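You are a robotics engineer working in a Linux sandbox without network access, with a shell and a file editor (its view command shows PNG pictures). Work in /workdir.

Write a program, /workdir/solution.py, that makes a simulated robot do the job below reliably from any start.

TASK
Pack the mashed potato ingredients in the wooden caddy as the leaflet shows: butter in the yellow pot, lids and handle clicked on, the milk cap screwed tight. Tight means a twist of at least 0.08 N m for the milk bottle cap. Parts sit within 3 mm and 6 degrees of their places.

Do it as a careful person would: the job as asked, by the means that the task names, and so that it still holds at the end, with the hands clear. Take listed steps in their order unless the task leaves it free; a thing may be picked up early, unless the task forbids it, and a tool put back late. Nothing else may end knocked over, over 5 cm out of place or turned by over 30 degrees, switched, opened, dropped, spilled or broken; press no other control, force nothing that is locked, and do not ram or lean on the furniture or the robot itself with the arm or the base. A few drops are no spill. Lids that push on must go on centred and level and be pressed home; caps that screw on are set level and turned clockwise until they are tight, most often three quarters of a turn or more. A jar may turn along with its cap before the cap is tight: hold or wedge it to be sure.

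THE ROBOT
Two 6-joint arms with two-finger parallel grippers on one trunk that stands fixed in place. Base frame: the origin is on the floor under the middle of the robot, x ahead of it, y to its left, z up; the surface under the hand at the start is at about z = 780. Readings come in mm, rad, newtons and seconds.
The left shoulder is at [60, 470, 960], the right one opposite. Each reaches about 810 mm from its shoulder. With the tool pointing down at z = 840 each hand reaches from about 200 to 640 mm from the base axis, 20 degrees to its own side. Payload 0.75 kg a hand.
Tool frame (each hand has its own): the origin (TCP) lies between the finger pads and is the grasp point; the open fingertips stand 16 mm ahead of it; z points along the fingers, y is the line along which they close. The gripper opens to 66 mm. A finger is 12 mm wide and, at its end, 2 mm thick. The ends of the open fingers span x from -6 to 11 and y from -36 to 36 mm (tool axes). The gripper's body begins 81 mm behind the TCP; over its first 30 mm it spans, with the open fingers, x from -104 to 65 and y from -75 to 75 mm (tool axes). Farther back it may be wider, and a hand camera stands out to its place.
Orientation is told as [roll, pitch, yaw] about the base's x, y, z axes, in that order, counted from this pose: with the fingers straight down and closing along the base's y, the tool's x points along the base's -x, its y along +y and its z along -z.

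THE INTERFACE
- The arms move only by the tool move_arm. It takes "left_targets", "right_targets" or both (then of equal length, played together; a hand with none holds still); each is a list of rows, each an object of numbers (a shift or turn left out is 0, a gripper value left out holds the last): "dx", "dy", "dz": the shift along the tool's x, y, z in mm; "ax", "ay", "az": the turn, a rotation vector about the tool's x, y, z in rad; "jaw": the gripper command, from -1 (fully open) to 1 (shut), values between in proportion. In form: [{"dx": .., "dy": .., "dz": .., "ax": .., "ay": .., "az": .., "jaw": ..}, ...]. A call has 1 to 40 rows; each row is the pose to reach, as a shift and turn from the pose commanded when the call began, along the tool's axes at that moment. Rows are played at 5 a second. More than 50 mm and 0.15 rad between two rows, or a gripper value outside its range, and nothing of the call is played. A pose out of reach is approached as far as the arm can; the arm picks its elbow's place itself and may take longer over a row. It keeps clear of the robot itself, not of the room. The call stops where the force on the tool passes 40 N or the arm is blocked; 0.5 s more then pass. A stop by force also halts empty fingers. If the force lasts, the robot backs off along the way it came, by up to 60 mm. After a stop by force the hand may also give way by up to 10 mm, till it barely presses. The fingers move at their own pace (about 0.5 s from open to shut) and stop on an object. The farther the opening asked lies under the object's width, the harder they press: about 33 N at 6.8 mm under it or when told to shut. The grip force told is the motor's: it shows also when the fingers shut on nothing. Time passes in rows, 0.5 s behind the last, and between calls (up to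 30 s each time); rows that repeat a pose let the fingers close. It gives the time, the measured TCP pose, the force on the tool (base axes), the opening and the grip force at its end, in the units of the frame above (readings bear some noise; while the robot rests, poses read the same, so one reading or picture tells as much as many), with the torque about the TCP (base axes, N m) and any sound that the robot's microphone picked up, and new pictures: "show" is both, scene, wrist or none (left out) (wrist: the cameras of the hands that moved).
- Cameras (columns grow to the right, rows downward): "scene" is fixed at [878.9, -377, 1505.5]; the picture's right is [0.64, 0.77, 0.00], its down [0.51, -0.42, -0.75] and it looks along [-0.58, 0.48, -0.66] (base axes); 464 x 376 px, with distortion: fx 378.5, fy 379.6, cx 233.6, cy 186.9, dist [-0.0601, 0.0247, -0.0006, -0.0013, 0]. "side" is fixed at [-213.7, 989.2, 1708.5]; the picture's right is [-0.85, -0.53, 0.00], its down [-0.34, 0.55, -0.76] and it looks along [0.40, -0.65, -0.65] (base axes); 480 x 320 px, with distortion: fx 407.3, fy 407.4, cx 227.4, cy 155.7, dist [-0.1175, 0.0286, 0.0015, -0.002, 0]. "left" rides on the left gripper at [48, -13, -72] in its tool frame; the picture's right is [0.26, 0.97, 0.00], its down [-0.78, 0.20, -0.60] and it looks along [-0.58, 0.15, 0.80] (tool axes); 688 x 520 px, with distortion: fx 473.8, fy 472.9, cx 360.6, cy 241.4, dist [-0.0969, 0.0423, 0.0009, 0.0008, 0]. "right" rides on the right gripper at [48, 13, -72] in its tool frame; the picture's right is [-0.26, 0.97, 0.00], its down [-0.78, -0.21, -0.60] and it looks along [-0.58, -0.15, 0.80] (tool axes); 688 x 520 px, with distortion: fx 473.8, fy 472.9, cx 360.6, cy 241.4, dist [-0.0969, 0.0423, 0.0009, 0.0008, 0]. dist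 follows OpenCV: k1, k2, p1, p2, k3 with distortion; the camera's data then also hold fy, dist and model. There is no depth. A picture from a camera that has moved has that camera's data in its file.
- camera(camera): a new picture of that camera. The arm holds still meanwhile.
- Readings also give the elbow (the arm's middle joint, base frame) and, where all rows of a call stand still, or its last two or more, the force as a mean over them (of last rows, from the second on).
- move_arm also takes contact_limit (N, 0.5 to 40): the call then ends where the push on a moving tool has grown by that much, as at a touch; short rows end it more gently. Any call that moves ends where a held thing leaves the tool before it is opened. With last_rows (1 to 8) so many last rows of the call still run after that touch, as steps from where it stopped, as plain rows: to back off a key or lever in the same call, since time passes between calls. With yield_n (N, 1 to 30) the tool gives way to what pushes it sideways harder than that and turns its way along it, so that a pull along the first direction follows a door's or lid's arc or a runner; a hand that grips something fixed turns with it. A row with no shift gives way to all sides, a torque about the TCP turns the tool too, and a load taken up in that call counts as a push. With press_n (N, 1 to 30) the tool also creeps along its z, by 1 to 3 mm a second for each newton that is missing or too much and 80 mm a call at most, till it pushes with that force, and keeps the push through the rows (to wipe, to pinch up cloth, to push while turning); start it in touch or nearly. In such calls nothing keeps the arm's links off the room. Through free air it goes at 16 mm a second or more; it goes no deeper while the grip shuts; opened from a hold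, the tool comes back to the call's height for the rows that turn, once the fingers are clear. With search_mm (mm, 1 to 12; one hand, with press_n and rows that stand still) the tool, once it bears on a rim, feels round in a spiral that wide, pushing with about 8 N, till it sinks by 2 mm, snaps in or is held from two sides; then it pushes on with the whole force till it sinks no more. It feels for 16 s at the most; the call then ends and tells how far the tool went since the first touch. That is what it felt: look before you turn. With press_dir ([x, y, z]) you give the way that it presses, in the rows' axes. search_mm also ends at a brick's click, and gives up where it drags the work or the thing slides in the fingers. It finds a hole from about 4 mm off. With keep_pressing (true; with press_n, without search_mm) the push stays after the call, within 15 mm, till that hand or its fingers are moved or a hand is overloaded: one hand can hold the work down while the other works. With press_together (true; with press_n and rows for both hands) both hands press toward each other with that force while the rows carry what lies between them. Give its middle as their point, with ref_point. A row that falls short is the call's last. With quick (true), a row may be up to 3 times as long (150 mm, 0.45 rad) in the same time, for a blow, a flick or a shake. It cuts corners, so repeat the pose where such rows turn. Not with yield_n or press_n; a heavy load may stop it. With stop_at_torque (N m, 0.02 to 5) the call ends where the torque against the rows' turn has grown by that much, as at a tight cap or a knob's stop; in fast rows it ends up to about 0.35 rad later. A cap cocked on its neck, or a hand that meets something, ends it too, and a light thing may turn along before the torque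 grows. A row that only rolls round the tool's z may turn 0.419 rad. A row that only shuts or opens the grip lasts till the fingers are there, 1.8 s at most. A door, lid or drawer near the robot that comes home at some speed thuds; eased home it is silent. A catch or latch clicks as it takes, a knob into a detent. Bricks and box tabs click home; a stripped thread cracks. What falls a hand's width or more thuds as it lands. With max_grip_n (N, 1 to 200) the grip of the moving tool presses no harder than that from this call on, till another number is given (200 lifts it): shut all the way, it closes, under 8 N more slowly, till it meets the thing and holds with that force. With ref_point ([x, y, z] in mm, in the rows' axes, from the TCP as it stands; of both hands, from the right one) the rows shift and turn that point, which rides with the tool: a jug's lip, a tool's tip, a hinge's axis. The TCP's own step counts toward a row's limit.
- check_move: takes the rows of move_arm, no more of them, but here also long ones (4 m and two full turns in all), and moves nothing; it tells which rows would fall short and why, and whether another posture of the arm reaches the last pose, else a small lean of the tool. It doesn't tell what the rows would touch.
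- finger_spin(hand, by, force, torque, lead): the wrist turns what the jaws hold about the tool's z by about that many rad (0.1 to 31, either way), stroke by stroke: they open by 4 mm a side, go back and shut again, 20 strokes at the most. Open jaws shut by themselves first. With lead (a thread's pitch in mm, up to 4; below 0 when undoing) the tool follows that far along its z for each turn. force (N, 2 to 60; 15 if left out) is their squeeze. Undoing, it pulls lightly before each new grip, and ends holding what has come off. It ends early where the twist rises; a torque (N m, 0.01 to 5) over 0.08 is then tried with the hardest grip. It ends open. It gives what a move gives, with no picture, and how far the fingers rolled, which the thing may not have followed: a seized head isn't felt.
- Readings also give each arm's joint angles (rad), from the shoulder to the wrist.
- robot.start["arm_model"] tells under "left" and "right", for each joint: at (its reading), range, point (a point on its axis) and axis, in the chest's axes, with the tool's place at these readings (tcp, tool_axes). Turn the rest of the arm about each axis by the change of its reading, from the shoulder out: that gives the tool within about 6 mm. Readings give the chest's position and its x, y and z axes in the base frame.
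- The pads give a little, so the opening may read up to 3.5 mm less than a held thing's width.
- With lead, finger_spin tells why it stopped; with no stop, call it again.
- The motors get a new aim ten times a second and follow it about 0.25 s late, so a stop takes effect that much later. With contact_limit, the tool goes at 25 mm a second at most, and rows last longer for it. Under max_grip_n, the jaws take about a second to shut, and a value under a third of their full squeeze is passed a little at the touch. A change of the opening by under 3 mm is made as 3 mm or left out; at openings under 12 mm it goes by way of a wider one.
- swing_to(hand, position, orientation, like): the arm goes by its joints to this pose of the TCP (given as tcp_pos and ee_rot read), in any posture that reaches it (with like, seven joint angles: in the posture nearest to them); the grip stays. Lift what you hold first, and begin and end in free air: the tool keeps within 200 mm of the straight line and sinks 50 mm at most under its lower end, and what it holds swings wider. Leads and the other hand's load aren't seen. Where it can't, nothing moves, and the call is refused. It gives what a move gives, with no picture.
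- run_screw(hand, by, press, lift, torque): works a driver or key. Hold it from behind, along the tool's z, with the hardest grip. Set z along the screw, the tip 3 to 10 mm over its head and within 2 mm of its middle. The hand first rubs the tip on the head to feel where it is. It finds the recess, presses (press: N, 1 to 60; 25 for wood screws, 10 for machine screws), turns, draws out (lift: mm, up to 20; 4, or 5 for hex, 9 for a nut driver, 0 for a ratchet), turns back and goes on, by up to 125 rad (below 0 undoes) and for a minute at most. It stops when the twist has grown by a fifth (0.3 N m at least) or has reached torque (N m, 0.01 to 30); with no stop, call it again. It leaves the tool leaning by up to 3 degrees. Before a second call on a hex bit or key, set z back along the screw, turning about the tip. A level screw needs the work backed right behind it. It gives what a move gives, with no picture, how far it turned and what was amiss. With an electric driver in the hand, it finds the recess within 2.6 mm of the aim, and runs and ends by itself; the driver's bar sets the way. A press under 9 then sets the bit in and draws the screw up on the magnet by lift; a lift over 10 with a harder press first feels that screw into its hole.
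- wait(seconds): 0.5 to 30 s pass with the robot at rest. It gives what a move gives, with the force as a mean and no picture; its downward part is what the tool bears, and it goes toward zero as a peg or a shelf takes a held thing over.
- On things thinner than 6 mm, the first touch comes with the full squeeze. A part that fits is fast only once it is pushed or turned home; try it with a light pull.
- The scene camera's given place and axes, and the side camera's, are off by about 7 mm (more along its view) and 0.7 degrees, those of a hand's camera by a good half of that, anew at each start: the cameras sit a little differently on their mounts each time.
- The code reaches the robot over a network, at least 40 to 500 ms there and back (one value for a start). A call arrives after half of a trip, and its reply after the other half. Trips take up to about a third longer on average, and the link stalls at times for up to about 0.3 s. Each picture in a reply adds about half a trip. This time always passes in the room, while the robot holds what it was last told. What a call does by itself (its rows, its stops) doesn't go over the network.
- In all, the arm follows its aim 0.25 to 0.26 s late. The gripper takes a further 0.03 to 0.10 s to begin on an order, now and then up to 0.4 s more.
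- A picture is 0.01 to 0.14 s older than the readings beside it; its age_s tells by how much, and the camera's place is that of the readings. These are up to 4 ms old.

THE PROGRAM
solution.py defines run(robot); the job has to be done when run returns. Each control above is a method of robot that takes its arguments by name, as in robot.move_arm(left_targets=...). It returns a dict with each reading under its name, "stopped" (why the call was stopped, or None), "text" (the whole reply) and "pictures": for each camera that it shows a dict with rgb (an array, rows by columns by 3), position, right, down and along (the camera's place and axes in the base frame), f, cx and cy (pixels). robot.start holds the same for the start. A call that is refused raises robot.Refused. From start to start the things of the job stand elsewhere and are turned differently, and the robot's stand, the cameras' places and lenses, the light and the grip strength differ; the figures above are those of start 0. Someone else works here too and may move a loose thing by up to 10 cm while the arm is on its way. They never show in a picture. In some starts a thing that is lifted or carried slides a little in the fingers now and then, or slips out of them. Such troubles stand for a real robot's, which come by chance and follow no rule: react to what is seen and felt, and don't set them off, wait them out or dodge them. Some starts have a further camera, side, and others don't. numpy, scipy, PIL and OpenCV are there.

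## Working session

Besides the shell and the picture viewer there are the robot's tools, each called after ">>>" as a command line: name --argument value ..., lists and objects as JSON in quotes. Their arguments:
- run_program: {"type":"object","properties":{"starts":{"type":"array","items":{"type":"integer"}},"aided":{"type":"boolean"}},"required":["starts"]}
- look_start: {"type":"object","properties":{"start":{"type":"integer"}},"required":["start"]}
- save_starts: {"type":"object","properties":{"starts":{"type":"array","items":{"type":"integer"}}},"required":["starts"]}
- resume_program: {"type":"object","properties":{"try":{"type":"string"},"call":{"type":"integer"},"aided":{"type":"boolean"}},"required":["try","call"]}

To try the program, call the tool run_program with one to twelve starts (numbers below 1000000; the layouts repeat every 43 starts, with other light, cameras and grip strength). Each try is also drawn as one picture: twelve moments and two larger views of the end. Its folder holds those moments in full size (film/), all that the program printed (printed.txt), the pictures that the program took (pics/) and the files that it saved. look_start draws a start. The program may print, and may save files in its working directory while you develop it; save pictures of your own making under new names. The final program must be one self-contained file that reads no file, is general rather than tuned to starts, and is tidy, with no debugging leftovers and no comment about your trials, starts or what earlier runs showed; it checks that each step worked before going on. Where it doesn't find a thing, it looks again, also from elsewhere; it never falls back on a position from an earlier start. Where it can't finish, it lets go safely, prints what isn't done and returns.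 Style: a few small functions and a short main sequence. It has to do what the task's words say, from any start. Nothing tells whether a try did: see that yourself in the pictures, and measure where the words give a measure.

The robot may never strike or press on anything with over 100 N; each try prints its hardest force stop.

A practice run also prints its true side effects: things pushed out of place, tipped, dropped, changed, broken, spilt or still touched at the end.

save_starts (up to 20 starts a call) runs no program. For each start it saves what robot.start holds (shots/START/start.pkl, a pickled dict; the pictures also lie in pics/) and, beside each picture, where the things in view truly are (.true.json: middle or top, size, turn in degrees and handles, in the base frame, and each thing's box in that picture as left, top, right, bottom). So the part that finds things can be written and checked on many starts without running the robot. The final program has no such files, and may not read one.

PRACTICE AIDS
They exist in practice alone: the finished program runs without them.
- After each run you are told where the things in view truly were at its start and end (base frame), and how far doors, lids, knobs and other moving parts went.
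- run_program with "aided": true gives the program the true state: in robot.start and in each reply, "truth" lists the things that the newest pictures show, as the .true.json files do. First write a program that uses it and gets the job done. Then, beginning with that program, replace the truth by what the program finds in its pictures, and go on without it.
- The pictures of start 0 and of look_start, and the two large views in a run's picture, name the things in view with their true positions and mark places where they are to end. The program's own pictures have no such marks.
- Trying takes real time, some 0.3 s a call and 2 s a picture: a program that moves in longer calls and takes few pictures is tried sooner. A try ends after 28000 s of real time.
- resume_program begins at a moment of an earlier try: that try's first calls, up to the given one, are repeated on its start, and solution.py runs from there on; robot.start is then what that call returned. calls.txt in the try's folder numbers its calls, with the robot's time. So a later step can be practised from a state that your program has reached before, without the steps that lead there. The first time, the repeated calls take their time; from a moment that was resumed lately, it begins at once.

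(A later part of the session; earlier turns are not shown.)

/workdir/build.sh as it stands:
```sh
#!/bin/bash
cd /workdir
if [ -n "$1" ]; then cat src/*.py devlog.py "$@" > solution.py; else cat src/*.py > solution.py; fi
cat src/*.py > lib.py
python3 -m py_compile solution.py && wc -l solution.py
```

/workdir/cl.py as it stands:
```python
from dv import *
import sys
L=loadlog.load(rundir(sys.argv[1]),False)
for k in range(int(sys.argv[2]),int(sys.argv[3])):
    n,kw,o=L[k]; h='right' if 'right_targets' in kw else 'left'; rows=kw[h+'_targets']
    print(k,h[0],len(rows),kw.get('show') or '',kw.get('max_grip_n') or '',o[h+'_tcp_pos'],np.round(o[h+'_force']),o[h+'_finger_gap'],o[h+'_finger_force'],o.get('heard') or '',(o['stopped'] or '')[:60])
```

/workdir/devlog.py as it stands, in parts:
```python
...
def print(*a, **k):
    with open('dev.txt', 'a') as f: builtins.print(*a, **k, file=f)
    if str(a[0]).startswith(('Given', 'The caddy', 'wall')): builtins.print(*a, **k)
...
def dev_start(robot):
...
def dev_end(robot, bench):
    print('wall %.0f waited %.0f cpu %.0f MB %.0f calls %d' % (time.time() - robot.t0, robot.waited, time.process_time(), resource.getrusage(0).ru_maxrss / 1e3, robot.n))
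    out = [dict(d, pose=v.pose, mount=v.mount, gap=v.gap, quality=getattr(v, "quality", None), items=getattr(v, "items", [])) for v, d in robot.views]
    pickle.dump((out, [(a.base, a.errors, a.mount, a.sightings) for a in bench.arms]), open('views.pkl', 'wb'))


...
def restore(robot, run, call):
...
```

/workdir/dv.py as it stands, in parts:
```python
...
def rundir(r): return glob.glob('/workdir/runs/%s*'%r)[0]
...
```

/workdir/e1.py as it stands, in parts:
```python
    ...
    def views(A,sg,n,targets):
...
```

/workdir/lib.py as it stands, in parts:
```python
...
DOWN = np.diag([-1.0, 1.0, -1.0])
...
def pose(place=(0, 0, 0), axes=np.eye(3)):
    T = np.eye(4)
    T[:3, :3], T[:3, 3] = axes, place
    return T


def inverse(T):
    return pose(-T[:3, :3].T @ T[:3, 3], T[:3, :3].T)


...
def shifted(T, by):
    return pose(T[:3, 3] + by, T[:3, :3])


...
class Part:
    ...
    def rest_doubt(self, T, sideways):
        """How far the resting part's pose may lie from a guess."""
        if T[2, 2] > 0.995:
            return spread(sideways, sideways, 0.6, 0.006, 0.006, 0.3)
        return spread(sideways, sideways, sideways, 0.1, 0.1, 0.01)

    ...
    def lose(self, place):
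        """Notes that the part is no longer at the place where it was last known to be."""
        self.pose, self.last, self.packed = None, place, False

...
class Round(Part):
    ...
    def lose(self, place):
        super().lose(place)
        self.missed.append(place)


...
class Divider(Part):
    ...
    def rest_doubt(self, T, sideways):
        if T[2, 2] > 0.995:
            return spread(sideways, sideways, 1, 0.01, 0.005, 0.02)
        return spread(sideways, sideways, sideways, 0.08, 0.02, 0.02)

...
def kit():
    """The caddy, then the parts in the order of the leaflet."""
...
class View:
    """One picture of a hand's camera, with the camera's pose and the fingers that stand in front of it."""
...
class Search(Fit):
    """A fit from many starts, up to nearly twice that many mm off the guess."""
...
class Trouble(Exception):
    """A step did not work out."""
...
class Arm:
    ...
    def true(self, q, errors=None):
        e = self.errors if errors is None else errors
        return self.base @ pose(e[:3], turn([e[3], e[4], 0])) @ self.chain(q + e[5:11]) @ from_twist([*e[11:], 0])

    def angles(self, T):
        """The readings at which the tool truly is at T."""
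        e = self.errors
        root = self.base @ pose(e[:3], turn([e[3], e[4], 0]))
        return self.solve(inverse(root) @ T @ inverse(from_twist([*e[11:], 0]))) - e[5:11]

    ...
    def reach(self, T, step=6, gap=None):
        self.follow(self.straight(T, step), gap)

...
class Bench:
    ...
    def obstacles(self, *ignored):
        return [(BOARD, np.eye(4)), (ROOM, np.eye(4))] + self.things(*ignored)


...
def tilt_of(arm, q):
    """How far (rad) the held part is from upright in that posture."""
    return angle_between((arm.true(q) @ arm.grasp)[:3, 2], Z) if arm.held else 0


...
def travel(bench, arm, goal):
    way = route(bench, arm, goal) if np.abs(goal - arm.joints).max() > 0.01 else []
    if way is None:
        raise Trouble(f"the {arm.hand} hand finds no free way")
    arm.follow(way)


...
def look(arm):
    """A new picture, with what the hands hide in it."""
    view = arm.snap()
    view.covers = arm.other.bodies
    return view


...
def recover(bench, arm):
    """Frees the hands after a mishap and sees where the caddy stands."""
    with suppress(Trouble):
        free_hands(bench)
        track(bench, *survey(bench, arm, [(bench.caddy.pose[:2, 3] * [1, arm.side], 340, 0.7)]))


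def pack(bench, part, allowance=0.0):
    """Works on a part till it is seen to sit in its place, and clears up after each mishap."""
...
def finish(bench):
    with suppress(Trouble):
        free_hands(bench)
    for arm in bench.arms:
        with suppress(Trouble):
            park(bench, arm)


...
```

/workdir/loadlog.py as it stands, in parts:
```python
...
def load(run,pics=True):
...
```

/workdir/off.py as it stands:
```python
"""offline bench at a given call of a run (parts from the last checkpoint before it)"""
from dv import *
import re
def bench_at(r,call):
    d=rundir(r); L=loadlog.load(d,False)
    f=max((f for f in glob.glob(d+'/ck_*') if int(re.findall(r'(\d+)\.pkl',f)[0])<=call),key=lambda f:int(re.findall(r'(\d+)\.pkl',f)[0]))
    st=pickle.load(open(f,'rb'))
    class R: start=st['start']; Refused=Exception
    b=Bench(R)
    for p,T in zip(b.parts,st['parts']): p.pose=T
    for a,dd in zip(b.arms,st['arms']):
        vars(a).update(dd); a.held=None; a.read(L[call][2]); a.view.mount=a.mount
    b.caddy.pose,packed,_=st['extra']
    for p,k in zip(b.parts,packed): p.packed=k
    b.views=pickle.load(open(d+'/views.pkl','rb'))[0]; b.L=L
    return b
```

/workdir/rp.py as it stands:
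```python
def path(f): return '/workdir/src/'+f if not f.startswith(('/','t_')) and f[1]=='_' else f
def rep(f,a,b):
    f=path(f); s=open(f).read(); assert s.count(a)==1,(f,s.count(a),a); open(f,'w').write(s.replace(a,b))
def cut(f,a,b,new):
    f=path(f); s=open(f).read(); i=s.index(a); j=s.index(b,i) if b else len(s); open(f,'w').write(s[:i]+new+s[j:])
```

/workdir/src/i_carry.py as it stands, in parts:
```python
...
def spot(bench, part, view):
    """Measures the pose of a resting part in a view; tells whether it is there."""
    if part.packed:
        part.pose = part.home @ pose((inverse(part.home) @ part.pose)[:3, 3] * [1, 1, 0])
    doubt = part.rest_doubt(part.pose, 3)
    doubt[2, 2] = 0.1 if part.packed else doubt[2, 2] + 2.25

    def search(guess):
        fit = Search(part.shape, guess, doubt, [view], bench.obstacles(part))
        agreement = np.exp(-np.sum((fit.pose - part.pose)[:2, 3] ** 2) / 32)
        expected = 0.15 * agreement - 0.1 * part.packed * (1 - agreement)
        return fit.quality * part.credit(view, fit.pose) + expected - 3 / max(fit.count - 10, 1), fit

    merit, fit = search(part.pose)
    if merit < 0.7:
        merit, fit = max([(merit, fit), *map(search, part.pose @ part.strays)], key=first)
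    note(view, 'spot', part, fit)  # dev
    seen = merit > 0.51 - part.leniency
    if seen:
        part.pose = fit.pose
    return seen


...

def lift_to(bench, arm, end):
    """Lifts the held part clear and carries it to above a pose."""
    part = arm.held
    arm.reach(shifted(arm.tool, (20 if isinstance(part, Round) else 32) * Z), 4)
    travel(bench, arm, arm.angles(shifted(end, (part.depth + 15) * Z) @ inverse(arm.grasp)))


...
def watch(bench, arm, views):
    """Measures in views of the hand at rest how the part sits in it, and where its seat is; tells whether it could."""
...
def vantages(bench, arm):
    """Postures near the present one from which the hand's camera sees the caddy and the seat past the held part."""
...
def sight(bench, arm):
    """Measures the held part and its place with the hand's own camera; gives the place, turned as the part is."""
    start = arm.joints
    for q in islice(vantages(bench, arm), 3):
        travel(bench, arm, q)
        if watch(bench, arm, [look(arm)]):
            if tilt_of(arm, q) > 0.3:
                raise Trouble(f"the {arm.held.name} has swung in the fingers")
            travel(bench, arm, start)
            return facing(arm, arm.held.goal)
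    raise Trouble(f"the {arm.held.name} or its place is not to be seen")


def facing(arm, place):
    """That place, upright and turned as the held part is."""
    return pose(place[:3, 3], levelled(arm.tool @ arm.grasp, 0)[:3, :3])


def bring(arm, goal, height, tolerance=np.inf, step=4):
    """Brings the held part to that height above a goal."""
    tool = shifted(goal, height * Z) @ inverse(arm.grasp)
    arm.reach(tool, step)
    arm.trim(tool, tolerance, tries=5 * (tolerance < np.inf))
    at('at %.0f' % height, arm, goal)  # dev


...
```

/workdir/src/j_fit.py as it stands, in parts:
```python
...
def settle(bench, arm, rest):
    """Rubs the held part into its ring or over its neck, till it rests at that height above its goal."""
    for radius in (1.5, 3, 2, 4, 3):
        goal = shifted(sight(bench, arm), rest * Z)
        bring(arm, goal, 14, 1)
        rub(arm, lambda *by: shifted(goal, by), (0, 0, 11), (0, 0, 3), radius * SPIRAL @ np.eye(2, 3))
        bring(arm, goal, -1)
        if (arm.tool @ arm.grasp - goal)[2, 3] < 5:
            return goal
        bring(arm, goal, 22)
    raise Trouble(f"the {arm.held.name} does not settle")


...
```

```bash
cd /workdir && grep -l "" /dev/null; for f in runs/0[45]*/dev.txt; do grep -H "seek \(salt\|pepper\|milk bottle\|[a-z]* pot\) [0-9.]* \[.* \([6-9][0-9]\|10[0-9]\)\.[0-9]\]" $f; done | head -20
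cat > fl.py <<'E'
from off import *
import sys
d=rundir(sys.argv[1]); out,_=pickle.load(open(d+'/views.pkl','rb')); L=loadlog.load(d); K={p.name:p for p in kit()}
for o in out:
    for n,T in o['items']:
        if isinstance(K[n],Round) and T[2,2]<0.3:
            p=L[o['call']][2]['pictures'][o['hand']]; p['rgb']=loadlog.rgb(p); v=View(p,o['mount'],o['gap']); v.pose=o['pose']
            b=bench_at(sys.argv[1],o['call']); part=[q for q in b.parts if q.name==n][0]
            for U in (T,T@pose(part.height*Z,DOWN)):
                f=Search(part.shape,U,part.rest_doubt(U,3),[v],b.obstacles(part)); print(sys.argv[1],o['call'],n,'%.2f'%f.quality,f.count)
E
python3 fl.py 057_start137; ls runs | tr '\n' ' ' | tail -c 1500
```

```text
runs/041_start1/dev.txt:    seek salt 0.61 [-59.7 -445.9 0.9 90.6]
runs/041_start15/dev.txt:    seek salt 0.62 [-43.0 -441.2 -0.5 89.4]
runs/041_start21/dev.txt:    seek purple pot 0.71 [-72.8 447.5 11.5 89.4]
runs/041_start27/dev.txt:    seek pepper 0.62 [101.3 -443.6 2.4 91.0]
runs/041_start46/dev.txt:    seek salt 0.63 [56.3 -439.9 1.0 90.7]
runs/042_start10/dev.txt:    seek pepper 0.65 [46.3 -433.4 4.4 92.0]
runs/042_start10/dev.txt:    seek salt 0.36 [189.3 -111.2 2.4 95.7]
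runs/042_start10/dev.txt:    seek salt 0.37 [188.6 -47.4 2.6 105.8]
runs/042_start10/dev.txt:    seek salt 0.35 [189.2 -48.4 1.9 105.4]
runs/042_start10/dev.txt:    seek salt 0.38 [188.1 -46.0 3.8 106.1]
runs/042_start11/dev.txt:    seek pepper 0.59 [63.9 -436.3 0.9 90.9]
runs/043_start10/dev.txt:    seek pepper 0.65 [46.9 -433.7 2.6 91.2]
runs/043_start11/dev.txt:    seek pepper 0.59 [63.2 -436.2 1.3 90.8]
runs/043_start24/dev.txt:    seek salt 0.73 [2.6 -337.4 15.7 89.7]
runs/043_start29/dev.txt:    seek salt 0.64 [77.7 -444.0 2.3 91.9]
runs/043_start68/dev.txt:    seek pepper 0.69 [-108.9 -440.3 1.0 90.1]
runs/044_start11/dev.txt:    seek pepper 0.60 [64.2 -436.3 0.9 91.0]
runs/044_start29/dev.txt:    seek salt 0.64 [77.9 -444.0 1.8 91.8]
runs/044_start51/dev.txt:    seek salt 0.62 [74.5 -172.8 14.2 89.3]
runs/044_start51/dev.txt:    seek salt 0.56 [74.2 -235.9 16.2 89.1]
057_start137 622 salt 0.69 55
057_start137 622 salt 0.88 50
057_start137 674 salt 0.62 44
057_start137 674 salt 0.50 53
057_start137 812 salt 0.54 58
057_start137 812 salt 0.45 52
057_start137 948 salt 0.64 47
057_start137 948 salt 0.49 37
057_start137 1038 salt 0.33 75
057_start137 1038 salt 0.76 48
057_start137 1108 salt 0.65 42
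057_start137 1108 salt 0.50 37
057_start137 1122 salt 0.62 45
057_start137 1122 salt 0.58 50
21 041_start22 041_start27 041_start4 041_start46 041_start52 041_start56 042_start10 042_start11 042_start12 042_start17 042_start19 042_start2 042_start5 042_start7 042_start8 042_start95 043_start10 043_start11 043_start17 043_start19 043_start23 043_start24 043_start26 043_start28 043_start29 043_start68 044_start11 044_start29 044_start45 044_start48 044_start50 044_start51 044_start53 044_start55 044_start57 044_start59 044_start61 044_start63 045_start44 045_start47 045_start49 045_start51 045_start54 045_start58 045_start60 045_start61 045_start62 045_start64 045_start65 045_start66 046_start30 046_start31 046_start32 046_start33 046_start34 046_start35 046_start36 046_start37 046_start38 046_start39 046_start40 046_start41 048_start32 049_start32 050_start32 051_start118 051_start32 051_start45 051_start49 051_start59 051_start64 051_start75 051_start77 052_start118 052_start32 052_start75 053_start45 053_start46 053_start49 053_start59 053_start64 053_start77 054_start45 054_start46 054_start59 054_start64 055_start100 055_start101 055_start106 055_start107 055_start117 055_start120 055_start129 055_start132 055_start136 055_start138 055_start142 055_start161 056_start110 056_start112 056_start113 056_start114 056_start116 056_start119 056_start121 056_start122 056_start123 056_start135 056_start143 056_start144 057_start131 057_start134 057_start137 057_start139 057_start140 057_start141 057_start149 057_start157 057_start166 057_start179 057_start186 057_start204 
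```

```bash
cd /workdir && cat > fl.py <<'E'
from off import *
import sys
for r in sys.argv[1:]:
  d=rundir(r)
  if not os.path.exists(d+'/views.pkl'): print('none',r); continue
  out,_=pickle.load(open(d+'/views.pkl','rb')); L=loadlog.load(d); K={p.name:p for p in kit()}
  for o in out:
    for n,T in o['items']:
        if isinstance(K[n],Round) and T[2,2]<0.3 and o['gap']>60:
            p=L[o['call']][2]['pictures'][o['hand']]; p['rgb']=loadlog.rgb(p); v=View(p,o['mount'],o['gap']); v.pose=o['pose']
            try: b=bench_at(r,o['call'])
            except Exception as e: print(r,'no ck'); continue
            part=[q for q in b.parts if q.name==n][0]
            fs=[Search(part.shape,U,part.rest_doubt(U,3),[v],b.obstacles(part)) for U in (T,T@pose(part.height*Z,DOWN))]
            print(r,o['call'],n,*['%.2f/%d'%(f.quality,f.count) for f in fs],flush=True)
E
python3 fl.py $(for f in runs/04[45]*/dev.txt runs/05[567]*/dev.txt; do grep -l "seek \(salt\|pepper\|milk bottle\|[a-z]* pot\) [0-9.]* \[.* \([6-9][0-9]\|10[0-9]\)\.[0-9]\]" $f; done | cut -d/ -f2) 2>&1 | tail -50
```

```text
Traceback (most recent call last):
  File "/workdir/fl.py", line 5, in <module>
    if not os.path.exists(d+'/views.pkl'): print('none',r); continue
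           ^^
NameError: name 'os' is not defined. Did you forget to import 'os'?
```

```bash
cd /workdir && sed -i 's/^import sys/import sys,os/' fl.py; python3 fl.py $(for f in runs/04[45]*/dev.txt runs/05[567]*/dev.txt; do grep -l "seek \(salt\|pepper\|milk bottle\|[a-z]* pot\) [0-9.]* \[.* \([6-9][0-9]\|10[0-9]\)\.[0-9]\]" $f; done | cut -d/ -f2) 2>&1 | tail -50
```

```text
044_start11 553 pepper 0.80/104 0.85/80
044_start29 505 salt 0.79/84 0.86/54
044_start53 547 pepper 0.80/89 0.88/60
044_start61 561 pepper 0.84/84 0.92/54
044_start61 666 pepper 0.73/52 0.78/29
044_start63 300 purple pot 0.85/169 0.87/128
045_start44 575 salt 0.74/93 0.79/65
045_start54 636 pepper 0.79/92 0.83/63
045_start58 507 salt 0.74/93 0.81/63
045_start61 615 pepper 0.81/83 0.94/51
045_start64 276 purple pot 0.75/149 0.84/109
055_start101 537 salt 0.74/86 0.81/58
055_start106 283 purple pot 0.75/162 0.78/137
055_start107 277 purple pot 0.76/151 0.83/118
055_start132 556 salt 0.80/104 0.85/80
056_start113 637 pepper 0.78/93 0.80/66
056_start116 521 pepper 0.81/87 0.86/58
056_start119 561 salt 0.80/92 0.87/62
056_start144 525 salt 0.72/84 0.80/54
057_start137 622 salt 0.69/55 0.88/50
057_start139 578 pepper 0.81/93 0.84/62
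057_start140 559 pepper 0.00/84 0.00/60
057_start140 561 pepper 0.00/76 0.00/53
057_start140 576 pepper 0.60/84 0.74/55
057_start149 376 purple pot 0.75/154 0.80/116
```

```bash
cd /workdir && cp -r src src_057 && python3 - <<'E'
from rp import *
rep('i_carry.py','''    seen = merit > 0.51 - part.leniency
    if seen:
        part.pose = fit.pose
    return seen
''','''    if merit < 0.51 - part.leniency:
        return False
    part.pose = fit.pose
    if isinstance(part, Round) and part.pose[2, 2] < 0.3:
        _, flipped = search(part.pose @ pose(part.height * Z, DOWN))
        if flipped.quality * flipped.count > fit.quality * fit.count:
            part.pose = flipped.pose
            raise Trouble(f"the {part.name} lies the other way round")
    return True
''')
rep('i_carry.py','''    """Measures the held part and its place with the hand's own camera; gives the place, turned as the part is."""
    start = arm.joints
    for q in islice(vantages(bench, arm), 3):
        travel(bench, arm, q)
        if watch(bench, arm, [look(arm)]):
            if tilt_of(arm, q) > 0.3:
                raise Trouble(f"the {arm.held.name} has swung in the fingers")
            travel(bench, arm, start)
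            return facing(arm, arm.held.goal)
    raise Trouble(f"the {arm.held.name} or its place is not to be seen")
''','''    """Measures the held part and its place with the hand's own camera; gives the place, turned as the part is."""
    part, start = arm.held, arm.joints
    for q in islice(vantages(bench, arm), 3):
        travel(bench, arm, q)
        if watch(bench, arm, [look(arm)]):
            if tilt_of(arm, q) > 0.3:
                raise Trouble(f"the {part.name} has swung in the fingers")
            if np.abs(q - start).max() > 0.01:
                rise = part.depth + 15 - (arm.true(start) @ arm.grasp - part.goal)[2, 3]
                travel(bench, arm, arm.angles(shifted(arm.true(start), max(rise, 0) * Z)))
            return facing(arm, part.goal)
    raise Trouble(f"the {part.name} or its place is not to be seen")
''')
rep('j_fit.py','''        goal = shifted(sight(bench, arm), rest * Z)
        bring(arm, goal, 14, 1)
''','''        goal = shifted(sight(bench, arm), rest * Z)
        if (arm.tool @ arm.grasp - goal)[2, 3] > 35:
            bring(arm, goal, arm.held.depth + 8, 1.5)
        bring(arm, goal, 14, 1)
''')
E
sed -n '/^def sight/,/^def facing/p' src/i_carry.py
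```

```text
def sight(bench, arm):
    """Measures the held part and its place with the hand's own camera; gives the place, turned as the part is."""
    part, start = arm.held, arm.joints
    for q in islice(vantages(bench, arm), 3):
        travel(bench, arm, q)
        if watch(bench, arm, [look(arm)]):
            if tilt_of(arm, q) > 0.3:
                raise Trouble(f"the {part.name} has swung in the fingers")
            if np.abs(q - start).max() > 0.01:
                rise = part.depth + 15 - (arm.true(start) @ arm.grasp - part.goal)[2, 3]
                travel(bench, arm, arm.angles(shifted(arm.true(start), max(rise, 0) * Z)))
            return facing(arm, part.goal)
    raise Trouble(f"the {part.name} or its place is not to be seen")


def facing(arm, place):
```

```bash
cd /workdir && python3 - <<'E'
from rp import *
rep('i_carry.py','''            if np.abs(q - start).max() > 0.01:
                rise = part.depth + 15 - (arm.true(start) @ arm.grasp - part.goal)[2, 3]
                travel(bench, arm, arm.angles(shifted(arm.true(start), max(rise, 0) * Z)))
            return facing(arm, part.goal)
''','''            goal = facing(arm, part.goal)
            if np.abs(q - start).max() > 0.01:
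                hover(bench, arm, goal)
            return goal
''')
rep('i_carry.py','''def lift_to(bench, arm, end):
    """Lifts the held part clear and carries it to above a pose."""
    part = arm.held
    arm.reach(shifted(arm.tool, (20 if isinstance(part, Round) else 32) * Z), 4)
    travel(bench, arm, arm.angles(shifted(end, (part.depth + 15) * Z) @ inverse(arm.grasp)))
''','''def hover(bench, arm, end):
    travel(bench, arm, arm.angles(shifted(end, (arm.held.depth + 15) * Z) @ inverse(arm.grasp)))


def lift_to(bench, arm, end):
    """Lifts the held part clear and carries it to above a pose."""
    arm.reach(shifted(arm.tool, (20 if isinstance(arm.held, Round) else 32) * Z), 4)
    hover(bench, arm, end)
''')
E
cat t_d.py t_c.py; cat devlog.py | sed -n 1,140p; ls runs/057_start137/ck_*
```

```text
CK = '037_start3', 72, 1
GROW = (0.35 + 0.65 * SHARES) * SWAY


def v1(part, near, far, roll=0.08):
    middle = (near + far) / 2
    if not part.slots[0] and middle > 35:
        return (0, 0, 41, 0, 41), (0, 0, 28, 0, 29), SWAY * (1.2, 2.5, 0, 2.5, 0), 0
    if near > 21:
        return (-1, 0, 25, 0, 30), (1, 0, 12, 0, 26), GROW * (0, 7, 0, 0, 0), roll
    if far > 21:
        return (1.5, 0, min(near, 16), 0, min(far, 26)), (1.5, 0, 12, 0, 9), GROW * (0, 0, 0, 9, 0), roll * 0.7
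    return (0, 0, near, 0, far), (0, 0, -6, 0, -6), SWAY * (0, 2, 0, 2, 0), 0


def v2(part, near, far, roll=0.06):
    middle = (near + far) / 2
    if not part.slots[0] and middle > 35:
        return (0, 0, 41, 0, 41), (0, 0, 26, 0, 27), SWAY * (1.2, 2.5, 0, 2.5, 0), 0
    if near > 21 or far > 21:
        C = (0.35 + 0.65 * SHARES) * np.cos(7 * np.pi * SHARES)
        return (0, 0, min(near, 26), 0, min(far, 28)), (0, 0, 7, 0, 7), GROW * (0, 6, 0, 6, 0) + C * (2, 2, 0, -2, 0), roll
    return (0, 0, near, 0, far), (0, 0, -6, 0, -6), SWAY * (0, 2, 0, 2, 0), 0


VARIANTS = {'v1': v1, 'v1flat': partial(v1, roll=0), 'v2': v2}


def trial(bench, arm, part, move):
    out = []
    for attempt in range(9):
        if not watch(bench, arm, arm.other):
            observe(bench, arm.other, part, 0.6 * np.cos(2 * attempt)); out.append('?')
            continue
        goal = min(spins(part.goal, np.pi), key=lambda T: T[:3, 0] @ (T - arm.base)[:3, 3])
        now = inverse(goal) @ arm.tool @ arm.grasp
        flip = pose(axes=turn(np.pi * (now[0, 0] < 0) * Z))
        ends = apply(now @ flip, np.outer([part.half, -part.half], X))
        out.append('(%.0f|%.0f,%.0f|%.0f,%.0f)' % (ends[0, 0] - part.half, *ends[0, 1:], *ends[1, 1:]))
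        if ends[:, 2].max() < 5:
            break
        start, end, wander, roll = move(part, *ends[:, 2])
        rub(arm, lambda *numbers: goal @ askew(part, *numbers) @ pose(axes=turn(roll * X)) @ flip, start, end, wander)
    return out, goal @ flip


def run(robot):
    robot = dev_start(robot); bench = restore(robot, *CK[:2]); part = bench.parts[CK[2]]
    try:
        carry, direct = plan(bench, part)
        arm = take(bench, part, carry); lift_to(bench, arm, carry.end); observe(bench, arm.other, part, 0)
        g0 = None
        for k in range(12):
            name = list(VARIANTS)[k % len(VARIANTS)]
            c0 = bench.caddy.pose
            out, goal = trial(bench, arm, part, VARIANTS[name])
            g0 = arm.grasp if g0 is None else g0
            print('RES', name, len(out) - 1, ' '.join(out), 'drift', fmt((to_twist(inverse(c0) @ bench.caddy.pose) * DEG)[[0, 1, 5]]), 'pivot', fmt((to_twist(inverse(g0) @ arm.grasp) * DEG)[[0, 2, 4]]))
            drift = levelled(bench.caddy.pose, 0)
            if strides(np.eye(4), drift, 8, 0.06) > 1:
                arm.reach(inverse(drift) @ arm.tool, 2); move_caddy(bench, np.eye(4)); watch(bench, arm, arm.other)
                goal = inverse(drift) @ goal; goal = bench.caddy.pose @ goal
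            bring(arm, goal, 50)
    finally:
        dev_end(robot, bench)


WALL = 7500
real_run, real_pack = run, pack


def run(robot):
    global pack, Bench
    robot = dev_start(robot); bench = Bench(robot); Bench = lambda robot: bench
    def pack(bench, part, *a):
        if not part.packed: save(robot, bench, part.name)
        real_pack(bench, part, *a)
    try:
        real_run(robot)
    finally:
        dev_end(robot, bench)
import pickle, time, resource, numpy as np
import builtins
def print(*a, **k):
    with open('dev.txt', 'a') as f: builtins.print(*a, **k, file=f)
    if str(a[0]).startswith(('Given', 'The caddy', 'wall')): builtins.print(*a, **k)
class Logged:
    def __init__(s,robot):
        s._r=robot; s.Refused=robot.Refused; s.start=robot.start; s._f=open('log.pkl','wb'); s._put("start",{},robot.start); s.n=0; s.n0=0; s.waited=0; s.t0=time.time(); s.limit=globals().get("WALL",3600); s.start0=robot.start
    def _put(s,name,kw,o):
        d={k:v for k,v in o.items() if k!='pictures'}
        d['pictures']={c:{**{k:v for k,v in p.items() if k!='rgb'},'sig':p['rgb'][::40,::40].copy()} for c,p in o.get('pictures',{}).items()}
        pickle.dump((name,kw,d),s._f); s._f.flush()
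    def note(s,**kw):
        pickle.dump(('note',kw,{}),s._f); s._f.flush()
    def __getattr__(s,name):
        f=getattr(s._r,name)
        def call(**kw):
            t=time.time(); o=f(**kw); o['wall']=time.time()-t; s.waited+=o['wall']; s.n+=1; s._put(name,kw,o)
            if time.time()-s.t0>s.limit: raise KeyboardInterrupt('wall limit')
            return o
        return call


class Light:
    def __init__(s, v):
        for k in ('pose', 'mount', 'gap', 'quality', 'items'):
            if hasattr(v, k): setattr(s, k, getattr(v, k))


def dev_start(robot):
    np.set_printoptions(suppress=True, precision=2, linewidth=200)
    robot = Logged(robot); snap = Arm.snap; robot.views = []
    def keep(arm):
        if robot.views:
            for k, (w, d) in enumerate(robot.views[:-3]):
                if isinstance(w, View): robot.views[k] = (Light(w), d)
        v = snap(arm); robot.views.append((v, dict(hand=arm.hand, q=arm.joints, call=robot.n, tag=getattr(robot, 'tag', None) if 'tag' in robot.__dict__ else None, tool=arm.tool, held=arm.held and arm.held.name, grasp=arm.grasp))); return v
    Arm.snap = keep
    return robot


def dev_end(robot, bench):
    print('wall %.0f waited %.0f cpu %.0f MB %.0f calls %d' % (time.time() - robot.t0, robot.waited, time.process_time(), resource.getrusage(0).ru_maxrss / 1e3, robot.n))
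    out = [dict(d, pose=v.pose, mount=v.mount, gap=v.gap, quality=getattr(v, "quality", None), items=getattr(v, "items", [])) for v, d in robot.views]
    pickle.dump((out, [(a.base, a.errors, a.mount, a.sightings) for a in bench.arms]), open('views.pkl', 'wb'))


def save(robot, bench, label):
    P = bench.parts
    bench.extra = bench.caddy.pose, [p.packed for p in P], 0
    state = dict(start={k: v for k, v in robot.start0.items()}, parts=[p.pose for p in P], extra=getattr(bench, 'extra', None),
                 arms=[{k: (P.index(v) if k == 'held' and v else v) for k, v in vars(a).items() if k not in ('robot', 'reply', 'other', 'view')} for a in bench.arms])
    pickle.dump(state, open('ck_%s_%d.pkl' % (label.replace(' ', '_'), robot.n + robot.n0), 'wb'))


def restore(robot, run, call):
    import glob
    state = pickle.load(open(glob.glob('/workdir/runs/%s*/ck_*_%d.pkl' % (run, call))[0], 'rb'))
    now, robot.start = robot.start, state['start']
    robot.start0, robot.n0 = state['start'], call
    bench = Bench(robot)
    for p, T in zip(bench.parts, state['parts']): p.pose = T
    for a, d in zip(bench.arms, state['arms']):
        d.pop('play', 0); d.pop('heard', 0); vars(a).update(d); a.held = None if d['held'] is None else bench.parts[d['held']]
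        if a.hand + '_tcp_pos' in now: a.read(now)
    if state['extra']:
        bench.caddy.pose, packed, _ = state['extra']
        for p, k in zip(bench.parts, packed): p.packed = k
    if abs(np.linalg.svd(bench.caddy.pose[:3, :3])[1] - 1).max() > 1e-9:
        bench.caddy.pose = levelled(bench.caddy.pose, 0)
        for p in bench.parts:
            if p.packed: p.pose = p.goal
    for a in bench.arms: a.view.mount = a.mount
    return bench


def truth_of(reply, origin):
    return {t['name']: (np.array(t['centre']) - origin, t['tilt'], t['yaw']) for t in reply.get('truth', [])}


def state(arm, goal, label=''):
    r = arm.reply; h = arm.hand
    print('   %-8s' % label, np.round(to_twist(inverse(goal) @ arm.tool @ arm.grasp) * [1, 1, 1, 57, 57, 57], 1), 'F', np.round(r[h + '_force']), 'gap %.1f' % arm.gap, ' '.join(l for l in r['text'].split('\n') if not l.startswith(('left', 'right', 'time', 'chest', 'truth')))[:200])


def log_moves(robot):
    play = Arm.play; robot.moves = []
    def logged(arm, path, *a, **k):
        start, lag = arm.joints, arm.lag
        ok = play(arm, path, *a, **k)
        robot.moves.append((arm.hand, start, lag, np.array(path), arm.joints, k, arm.held and arm.held.name, arm.reply['time']))
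        pickle.dump(robot.moves, open('moves.pkl', 'wb'))
        return ok
    Arm.play = logged


def true_of(arm, name, origin):
    return [(np.array(t['centre']) - origin, t['tilt'], t['yaw']) for t in arm.reply.get('truth', []) if t['name'] == name]


DEG = np.array([1, 1, 1, 57.3, 57.3, 57.3])


def fmt(v):
    return '[' + ' '.join('%.1f' % x for x in v) + ']'


def note(view, label, part, fit, guess=None):
    guess = part.pose if guess is None else guess
    if label: print('    %s %s q%.2f n%d' % (label, part.name, fit.quality, fit.count), fmt(to_twist(inverse(pose(guess[:3, 3])) @ fit.pose @ inverse(pose(axes=guess[:3, :3]))) * DEG))
    view.items = getattr(view, 'items', []) + [(part.name, fit.pose)]


def extra(arm):
    r = arm.reply
    return ' | '.join(l for l in r['text'].split('\n') if not l.startswith(('left_', 'right_', 'left joints', 'right joints', 'time', 'chest', 'truth')))[:250]


def tell(label, twist, arm):
    print('   ', label, fmt(np.array(twist) * DEG), 'F', fmt(arm.reply[arm.hand + '_force']), 'gap %.1f' % arm.gap, extra(arm))


def at(label, arm, goal):
    T = arm.tool @ arm.grasp
    tell(label, to_twist(inverse(pose(goal[:3, 3])) @ T @ inverse(pose(axes=levelled(T, 0)[:3, :3]))), arm)


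TRUE_NAMES = {'yellow pot': 'butter pot', 'green pot': 'celery leaves pot', 'blue pot': 'cream cheese pot', 'purple pot': 'garlic pot', 'butter': 'butter cube', 'milk bottle': 'small milk bottle', 'milk cap': 'milk bottle cap', 'salt': 'salt shaker', 'pepper': 'pepper shaker'}


def truth(bench, part):
    T = bench.arms[0].reply.get('truth', [])
    L = [t for t in T if t['name'] == 'long divider']
    name = TRUE_NAMES.get(part.name, part.name.replace(' lid', ' pot lid'))
    for t in T:
        if t['name'] == name and L:
            a = np.radians((L[0]['yaw'] + 180) % 180 - 90)
            c = turn(-a * Z) @ (np.array(t['centre']) - L[0]['centre'])
            print('    TRUE', part.name, fmt([c[0], c[1], t['foot_top_z'][0] - 792, t['foot_top_z'][1] - 792]), 'tilt', t['tilt'])

runs/057_start137/ck_blue_lid_403.pkl
runs/057_start137/ck_blue_pot_285.pkl
runs/057_start137/ck_butter_325.pkl
runs/057_start137/ck_green_lid_376.pkl
runs/057_start137/ck_green_pot_266.pkl
runs/057_start137/ck_left_short_divider_119.pkl
runs/057_start137/ck_long_divider_65.pkl
runs/057_start137/ck_milk_bottle_456.pkl
runs/057_start137/ck_milk_cap_480.pkl
runs/057_start137/ck_purple_lid_428.pkl
runs/057_start137/ck_purple_pot_308.pkl
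runs/057_start137/ck_right_short_divider_185.pkl
runs/057_start137/ck_salt_561.pkl
runs/057_start137/ck_yellow_lid_346.pkl
runs/057_start137/ck_yellow_pot_244.pkl
```

```bash
cd /workdir && cat > t_h.py <<'E'


WALL = 5000
LOST = False


def run(robot):
    robot = dev_start(robot); bench = restore(robot, '057_start137', 561)
    *contents, handle = bench.parts
    try:
        if LOST:
            for a in bench.arms: a.lag = np.zeros(6)
            salt = [p for p in contents if p.name == 'salt'][0]
            salt.lose(salt.goal); recover(bench, bench.arms[1])
        for part in [p for p in contents if not p.packed]:
            pack(bench, part)
        print("The caddy is packed.")
    except Trouble as t:
        print("Given up", t)
    finally:
        finish(bench)
        dev_end(robot, bench)
E
./build.sh t_h.py; python3 cl.py 057_start137 590 616 | cut -c1-110
```

```text
2225 solution.py
590 r 38   [428.9, -8.0, 848.1] [-2. -2. -1.] 26.4 32.8  
591 r 5   [428.8, -7.8, 848.0] [-3. -4.  1.] 26.4 32.9  
592 r 3   [428.2, -7.1, 848.2] [-1. -1.  0.] 35.4 0.1  
593 r 13   [423.6, -15.0, 877.5] [-0. -1. -0.] 35.4 0.0  
594 r 3   [423.4, -15.1, 877.9] [-2. -2. -2.] 66.0 0.0  
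595 r 1 wrist  [423.8, -14.9, 878.1] [-0. -1. -0.] 66.0 0.0  
596 r 12   [398.4, -48.2, 977.3] [3. 3. 0.] 66.0 0.1  
597 r 1 wrist  [398.4, -48.1, 977.6] [-1. -2. -1.] 66.0 0.0  
598 r 14   [366.8, -13.2, 973.0] [4. 7. 2.] 66.0 0.0  
599 r 1 wrist  [366.8, -13.3, 972.8] [3. 6. 1.] 66.0 0.0  
600 r 27   [279.2, -459.6, 1114.1] [-0.  0. -1.] 66.0 0.0  
601 r 5   [260.8, -470.4, 1110.1] [1. 1. 1.] 66.0 0.0  
602 l 27   [384.1, 42.3, 978.5] [-3.  3. -1.] 66.0 0.1  
603 l 1 wrist  [384.5, 41.7, 978.5] [ 0. -1.  1.] 66.0 0.0  
604 l 14   [353.1, -8.6, 965.2] [-0.  1. -0.] 66.0 0.1  
605 l 1 wrist  [353.1, -8.6, 965.3] [ 0. -2. -1.] 66.0 0.0  
606 l 27   [290.6, 452.6, 1112.4] [ 2. -1.  2.] 66.0 0.1  
607 l 6   [260.3, 469.8, 1110.4] [ 2. -0.  1.] 66.0 0.0  
608 r 3   [259.9, -470.9, 1110.1] [0. 1. 0.] 66.0 0.2  
609 r 27   [366.0, -30.8, 1010.8] [2. 3. 1.] 66.0 0.0  
610 r 1 wrist  [366.0, -30.8, 1010.8] [2. 3. 1.] 66.0 0.0  
611 r 3   [365.9, -30.8, 1010.7] [2. 3. 1.] 66.0 0.0  
612 r 13   [310.7, 3.2, 1024.2] [1. 4. 1.] 66.0 0.1  
613 r 1 wrist  [310.8, 3.5, 1022.4] [2. 5. 2.] 66.0 0.0  
614 r 13   [364.8, -61.6, 1029.2] [-3. -4. -2.] 66.0 0.0  
615 r 1 wrist  [364.9, -61.8, 1030.4] [-3. -3. -3.] 66.0 0.0  
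```

>>> resume_program --try "057_start137" --call 561 --aided true

```text
start 137: the program ran to its end; ended at 1905 s after 109 calls; force stops 0; side effects: none; picture: runs/058_start137/film.png
truly, at the start (base frame, mm): long divider middle [610.0, -230.0, 811.0], turned -90.0 degrees; short divider middle [565.0, -230.0, 811.0], turned -90.0 degrees; short divider middle [520.0, -230.0, 811.0], turned -90.0 degrees; garlic pot middle [374.0, 408.0, 820.0], turned -100.0 degrees; celery leaves pot middle [403.0, 340.0, 820.0], turned -90.0 degrees; cream cheese pot middle [403.0, 255.0, 820.0], turned -90.0 degrees; butter pot middle [495.0, 444.0, 820.0], turned -7.0 degrees; butter cube middle [493.0, 340.0, 804.0], turned -78.0 degrees; small milk bottle middle [413.0, -145.0, 837.0], turned -90.0 degrees; salt shaker middle [559.0, -115.0, 823.0], turned -175.0 degrees; pepper shaker middle [492.0, -419.0, 811.0], turned -144.0 degrees; purple pot lid middle [583.0, 340.0, 798.0], turned -90.0 degrees; green pot lid middle [493.0, 255.0, 798.0], turned -90.0 degrees; blue pot lid middle [583.0, 425.0, 798.0], turned -90.0 degrees; yellow pot lid middle [583.0, 255.0, 798.0], turned -90.0 degrees; milk bottle cap middle [417.0, -422.0, 787.0], turned 137.0 degrees
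truly, at the end (base frame, mm): long divider middle [465.0, 52.0, 817.0], turned -89.0 degrees; short divider middle [466.0, 15.0, 817.0], turned -179.0 degrees; short divider middle [465.0, 88.0, 817.0], turned 1.0 degrees; garlic pot middle [428.0, 125.0, 826.0], turned -122.0 degrees; celery leaves pot middle [427.0, 51.0, 826.0], turned -105.0 degrees; cream cheese pot middle [500.0, 127.0, 826.0], turned -107.0 degrees; butter pot middle [502.0, 52.0, 826.0], turned -38.0 degrees; butter cube middle [500.0, 55.0, 826.0], turned -135.0 degrees; small milk bottle middle [502.0, -24.0, 843.0], turned 6.0 degrees; salt shaker middle [430.0, -6.0, 829.0], turned -134.0 degrees; pepper shaker middle [430.0, -41.0, 829.0], turned -71.0 degrees; purple pot lid middle [428.0, 125.0, 853.0], turned -110.0 degrees; green pot lid middle [427.0, 51.0, 853.0], turned -122.0 degrees; blue pot lid middle [500.0, 127.0, 853.0], turned -125.0 degrees; yellow pot lid middle [502.0, 52.0, 853.0], turned -107.0 degrees; milk bottle cap middle [502.0, -24.0, 885.0], turned 160.0 degrees
The caddy is packed.
wall 386 waited 380 cpu 9 MB 167 calls 109
```

```bash
cd /workdir; grep -A14 "^salt right" runs/058_start137/dev.txt | cut -c1-120; sed -i 's/^LOST = False/LOST = True/' t_h.py; ./build.sh t_h.py
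```

```text
salt right True cost 0.17 tilt 15 t1653 call 570
    track caddy q0.73 n199 [0.0 0.8 -0.2 0.2 -0.2 0.2]
    held salt q0.86 n90 [-0.2 -0.2 -0.6 -0.4 0.2 0.0]
    at 66 [0.0 0.1 64.9 0.1 -0.1 -0.0] F [0.2 1.8 -1.4] gap 26.4 
    at 17 [-0.5 0.6 18.3 0.2 0.1 0.0] F [-1.6 -2.6 -1.6] gap 26.4 
    track caddy q0.71 n234 [-0.4 -0.2 0.5 -0.1 0.4 0.1]
    held salt q0.88 n90 [-0.0 0.1 0.0 0.1 0.0 0.0]
    at 66 [0.1 -1.5 64.8 -0.3 0.0 -0.0] F [-3.9 -3.1 -2.7] gap 26.4 
    at 14 [-0.5 0.8 13.0 0.0 0.0 0.0] F [-1.1 -1.5 -1.8] gap 26.4 
    at -1 [0.7 0.5 -0.6 0.1 0.1 -0.0] F [-1.2 -1.2 -0.8] gap 26.4 
    track caddy q0.78 n248 [0.2 1.0 -0.7 0.1 -0.2 -0.1]
    spot salt q0.84 n92 [0.3 -1.0 0.2 -0.1 0.1 0.0]
    off salt [0.9 -0.4 0.2]
    TRUE salt [-36.0 -57.4 6.0 69.0] tilt 0
    spot pepper q0.73 n101 [-0.8 -0.4 -0.7 -0.2 0.4 -0.0]
2225 solution.py
```

>>> resume_program --try "057_start137" --call 607 --aided true

```text
start 137: the program ran to its end; ended at 2230 s after 156 calls; force stops 0; side effects: none; picture: runs/059_start137/film.png
truly, at the start (base frame, mm): long divider middle [610.0, -230.0, 811.0], turned -90.0 degrees; short divider middle [565.0, -230.0, 811.0], turned -90.0 degrees; short divider middle [520.0, -230.0, 811.0], turned -90.0 degrees; garlic pot middle [374.0, 408.0, 820.0], turned -100.0 degrees; celery leaves pot middle [403.0, 340.0, 820.0], turned -90.0 degrees; cream cheese pot middle [403.0, 255.0, 820.0], turned -90.0 degrees; butter pot middle [495.0, 444.0, 820.0], turned -7.0 degrees; butter cube middle [493.0, 340.0, 804.0], turned -78.0 degrees; small milk bottle middle [413.0, -145.0, 837.0], turned -90.0 degrees; salt shaker middle [559.0, -115.0, 823.0], turned -175.0 degrees; pepper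 shaker middle [492.0, -419.0, 811.0], turned -144.0 degrees; purple pot lid middle [583.0, 340.0, 798.0], turned -90.0 degrees; green pot lid middle [493.0, 255.0, 798.0], turned -90.0 degrees; blue pot lid middle [583.0, 425.0, 798.0], turned -90.0 degrees; yellow pot lid middle [583.0, 255.0, 798.0], turned -90.0 degrees; milk bottle cap middle [417.0, -422.0, 787.0], turned 137.0 degrees
truly, at the end (base frame, mm): long divider middle [468.0, 65.0, 817.0], turned -90.0 degrees; short divider middle [468.0, 28.0, 817.0], turned 180.0 degrees; short divider middle [468.0, 102.0, 817.0], turned 0.0 degrees; garlic pot middle [432.0, 141.0, 826.0], turned -123.0 degrees; celery leaves pot middle [430.0, 68.0, 826.0], turned -106.0 degrees; cream cheese pot middle [505.0, 140.0, 826.0], turned -108.0 degrees; butter pot middle [505.0, 65.0, 826.0], turned -39.0 degrees; small milk bottle middle [504.0, -11.0, 843.0], turned 5.0 degrees; salt shaker middle [431.0, 8.0, 829.0], turned 135.0 degrees; pepper shaker middle [430.0, -27.0, 829.0], turned -75.0 degrees; purple pot lid middle [432.0, 141.0, 853.0], turned -111.0 degrees; green pot lid middle [430.0, 68.0, 853.0], turned -123.0 degrees; blue pot lid middle [505.0, 140.0, 853.0], turned -126.0 degrees; yellow pot lid middle [505.0, 65.0, 853.0], turned -108.0 degrees; milk bottle cap middle [504.0, -11.0, 885.0], turned 159.0 degrees; shaker top middle [431.0, 8.0, 861.0], turned 2.0 degrees
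The caddy is packed.
wall 705 waited 567 cpu 139 MB 215 calls 156
```

```bash
cd /workdir; head -40 runs/059_start137/dev.txt | cut -c1-120
```

```text
    track caddy q0.33 n621 [3.6 5.2 0.3 0.1 0.2 -0.9]
    track caddy q0.58 n605 [3.8 16.5 0.1 -0.0 0.2 -1.0]
    seek salt 0.67 [-50.0 -81.9 28.3 89.5]
Trying again: the salt is not where it was, or out of reach
    track caddy q0.69 n568 [-0.2 0.5 0.1 -0.1 0.0 -0.0]
    seek salt 0.53 [-30.5 -20.0 25.7 86.0]
    spot salt q0.88 n80 [-2.1 -7.8 2.1 1.6 -0.4 2.2]
    grip [2.7 -1.0 -1.9 -0.0 0.3 -0.1] F [2.1 4.8 2.3] gap 42.0 
salt right False cost 3.72 tilt 55 t1916 call 596
    at 8 [-0.4 0.4 9.3 0.2 0.1 0.0] F [-2.7 -1.1 -1.4] gap 26.7 
    at 0 [1.2 1.2 0.3 0.3 0.0 0.0] F [3.6 2.5 -0.7] gap 26.7 
    spot salt q0.85 n99 [0.6 2.2 0.6 -0.1 -0.1 0.0]
    grip [0.3 0.3 0.4 0.1 0.1 0.2] F [1.6 0.5 -0.3] gap 41.7 
salt right True cost 0.26 tilt 20 t1971 call 614
    track caddy q0.79 n187 [-1.4 -3.4 0.4 0.2 0.0 0.2]
    held salt q0.89 n86 [0.1 -0.0 -0.6 -0.4 -0.0 -0.0]
    at 66 [-0.1 1.2 64.9 0.1 0.1 -0.0] F [-0.2 -0.8 -1.4] gap 26.4 
    at 17 [0.4 0.2 17.4 -0.0 -0.0 0.0] F [1.7 2.8 0.0] gap 26.4 
    track caddy q0.72 n210 [0.1 0.0 -0.3 0.0 -0.1 -0.0]
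    held salt q0.90 n86 [-0.0 -0.0 0.0 0.0 0.0 0.0]
    at 66 [-0.0 0.8 64.5 -0.1 -0.2 -0.0] F [3.5 4.2 -0.1] gap 26.4 
    at 14 [0.5 -0.9 14.4 -0.1 -0.0 -0.0] F [0.4 -0.4 -1.1] gap 26.4 
    at -1 [0.6 0.7 -0.4 0.1 -0.1 -0.0] F [0.3 0.6 -0.4] gap 26.4 
    track caddy q0.76 n229 [0.1 0.6 -0.2 0.0 -0.0 0.2]
    spot salt q0.81 n88 [-0.2 -0.7 -0.1 -0.0 -0.1 -0.0]
    off salt [0.4 -0.0 -0.1]
    TRUE salt [-36.0 -57.0 6.0 69.0] tilt 0
    spot pepper q0.75 n101 [-0.5 -0.2 -0.9 -0.2 0.4 -0.0]
    grip [0.2 -0.6 -0.5 0.4 0.2 0.1] F [-1.0 -0.7 -0.9] gap 42.0 
pepper right True cost 0.07 tilt 10 t2044 call 640
    track caddy q0.74 n237 [-0.3 -0.8 0.6 -0.1 0.1 -0.2]
    held pepper q0.84 n91 [-0.4 -0.0 0.5 -0.2 0.8 0.0]
    at 66 [-0.3 0.3 68.0 0.0 -0.1 0.0] F [1.8 2.5 -0.2] gap 26.4 
    at 17 [1.1 1.7 21.3 0.3 -0.3 -0.0] F [2.0 1.4 -0.5] gap 26.4 
    track caddy q0.78 n208 [0.0 0.3 -0.5 0.1 -0.2 0.1]
    held pepper q0.84 n91 [0.1 -0.0 0.2 0.1 -0.1 -0.0]
    at 14 [0.7 -0.6 16.0 0.1 0.0 -0.0] F [1.1 2.3 -0.9] gap 26.4 
    at -1 [0.3 0.1 -1.3 0.0 -0.1 -0.0] F [1.4 2.0 2.3] gap 26.4 
    track caddy q0.76 n364 [0.3 -0.2 0.2 -0.0 0.0 -0.2]
    spot pepper q0.81 n91 [-0.4 -0.7 -0.2 -0.0 -0.0 -0.0]
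```

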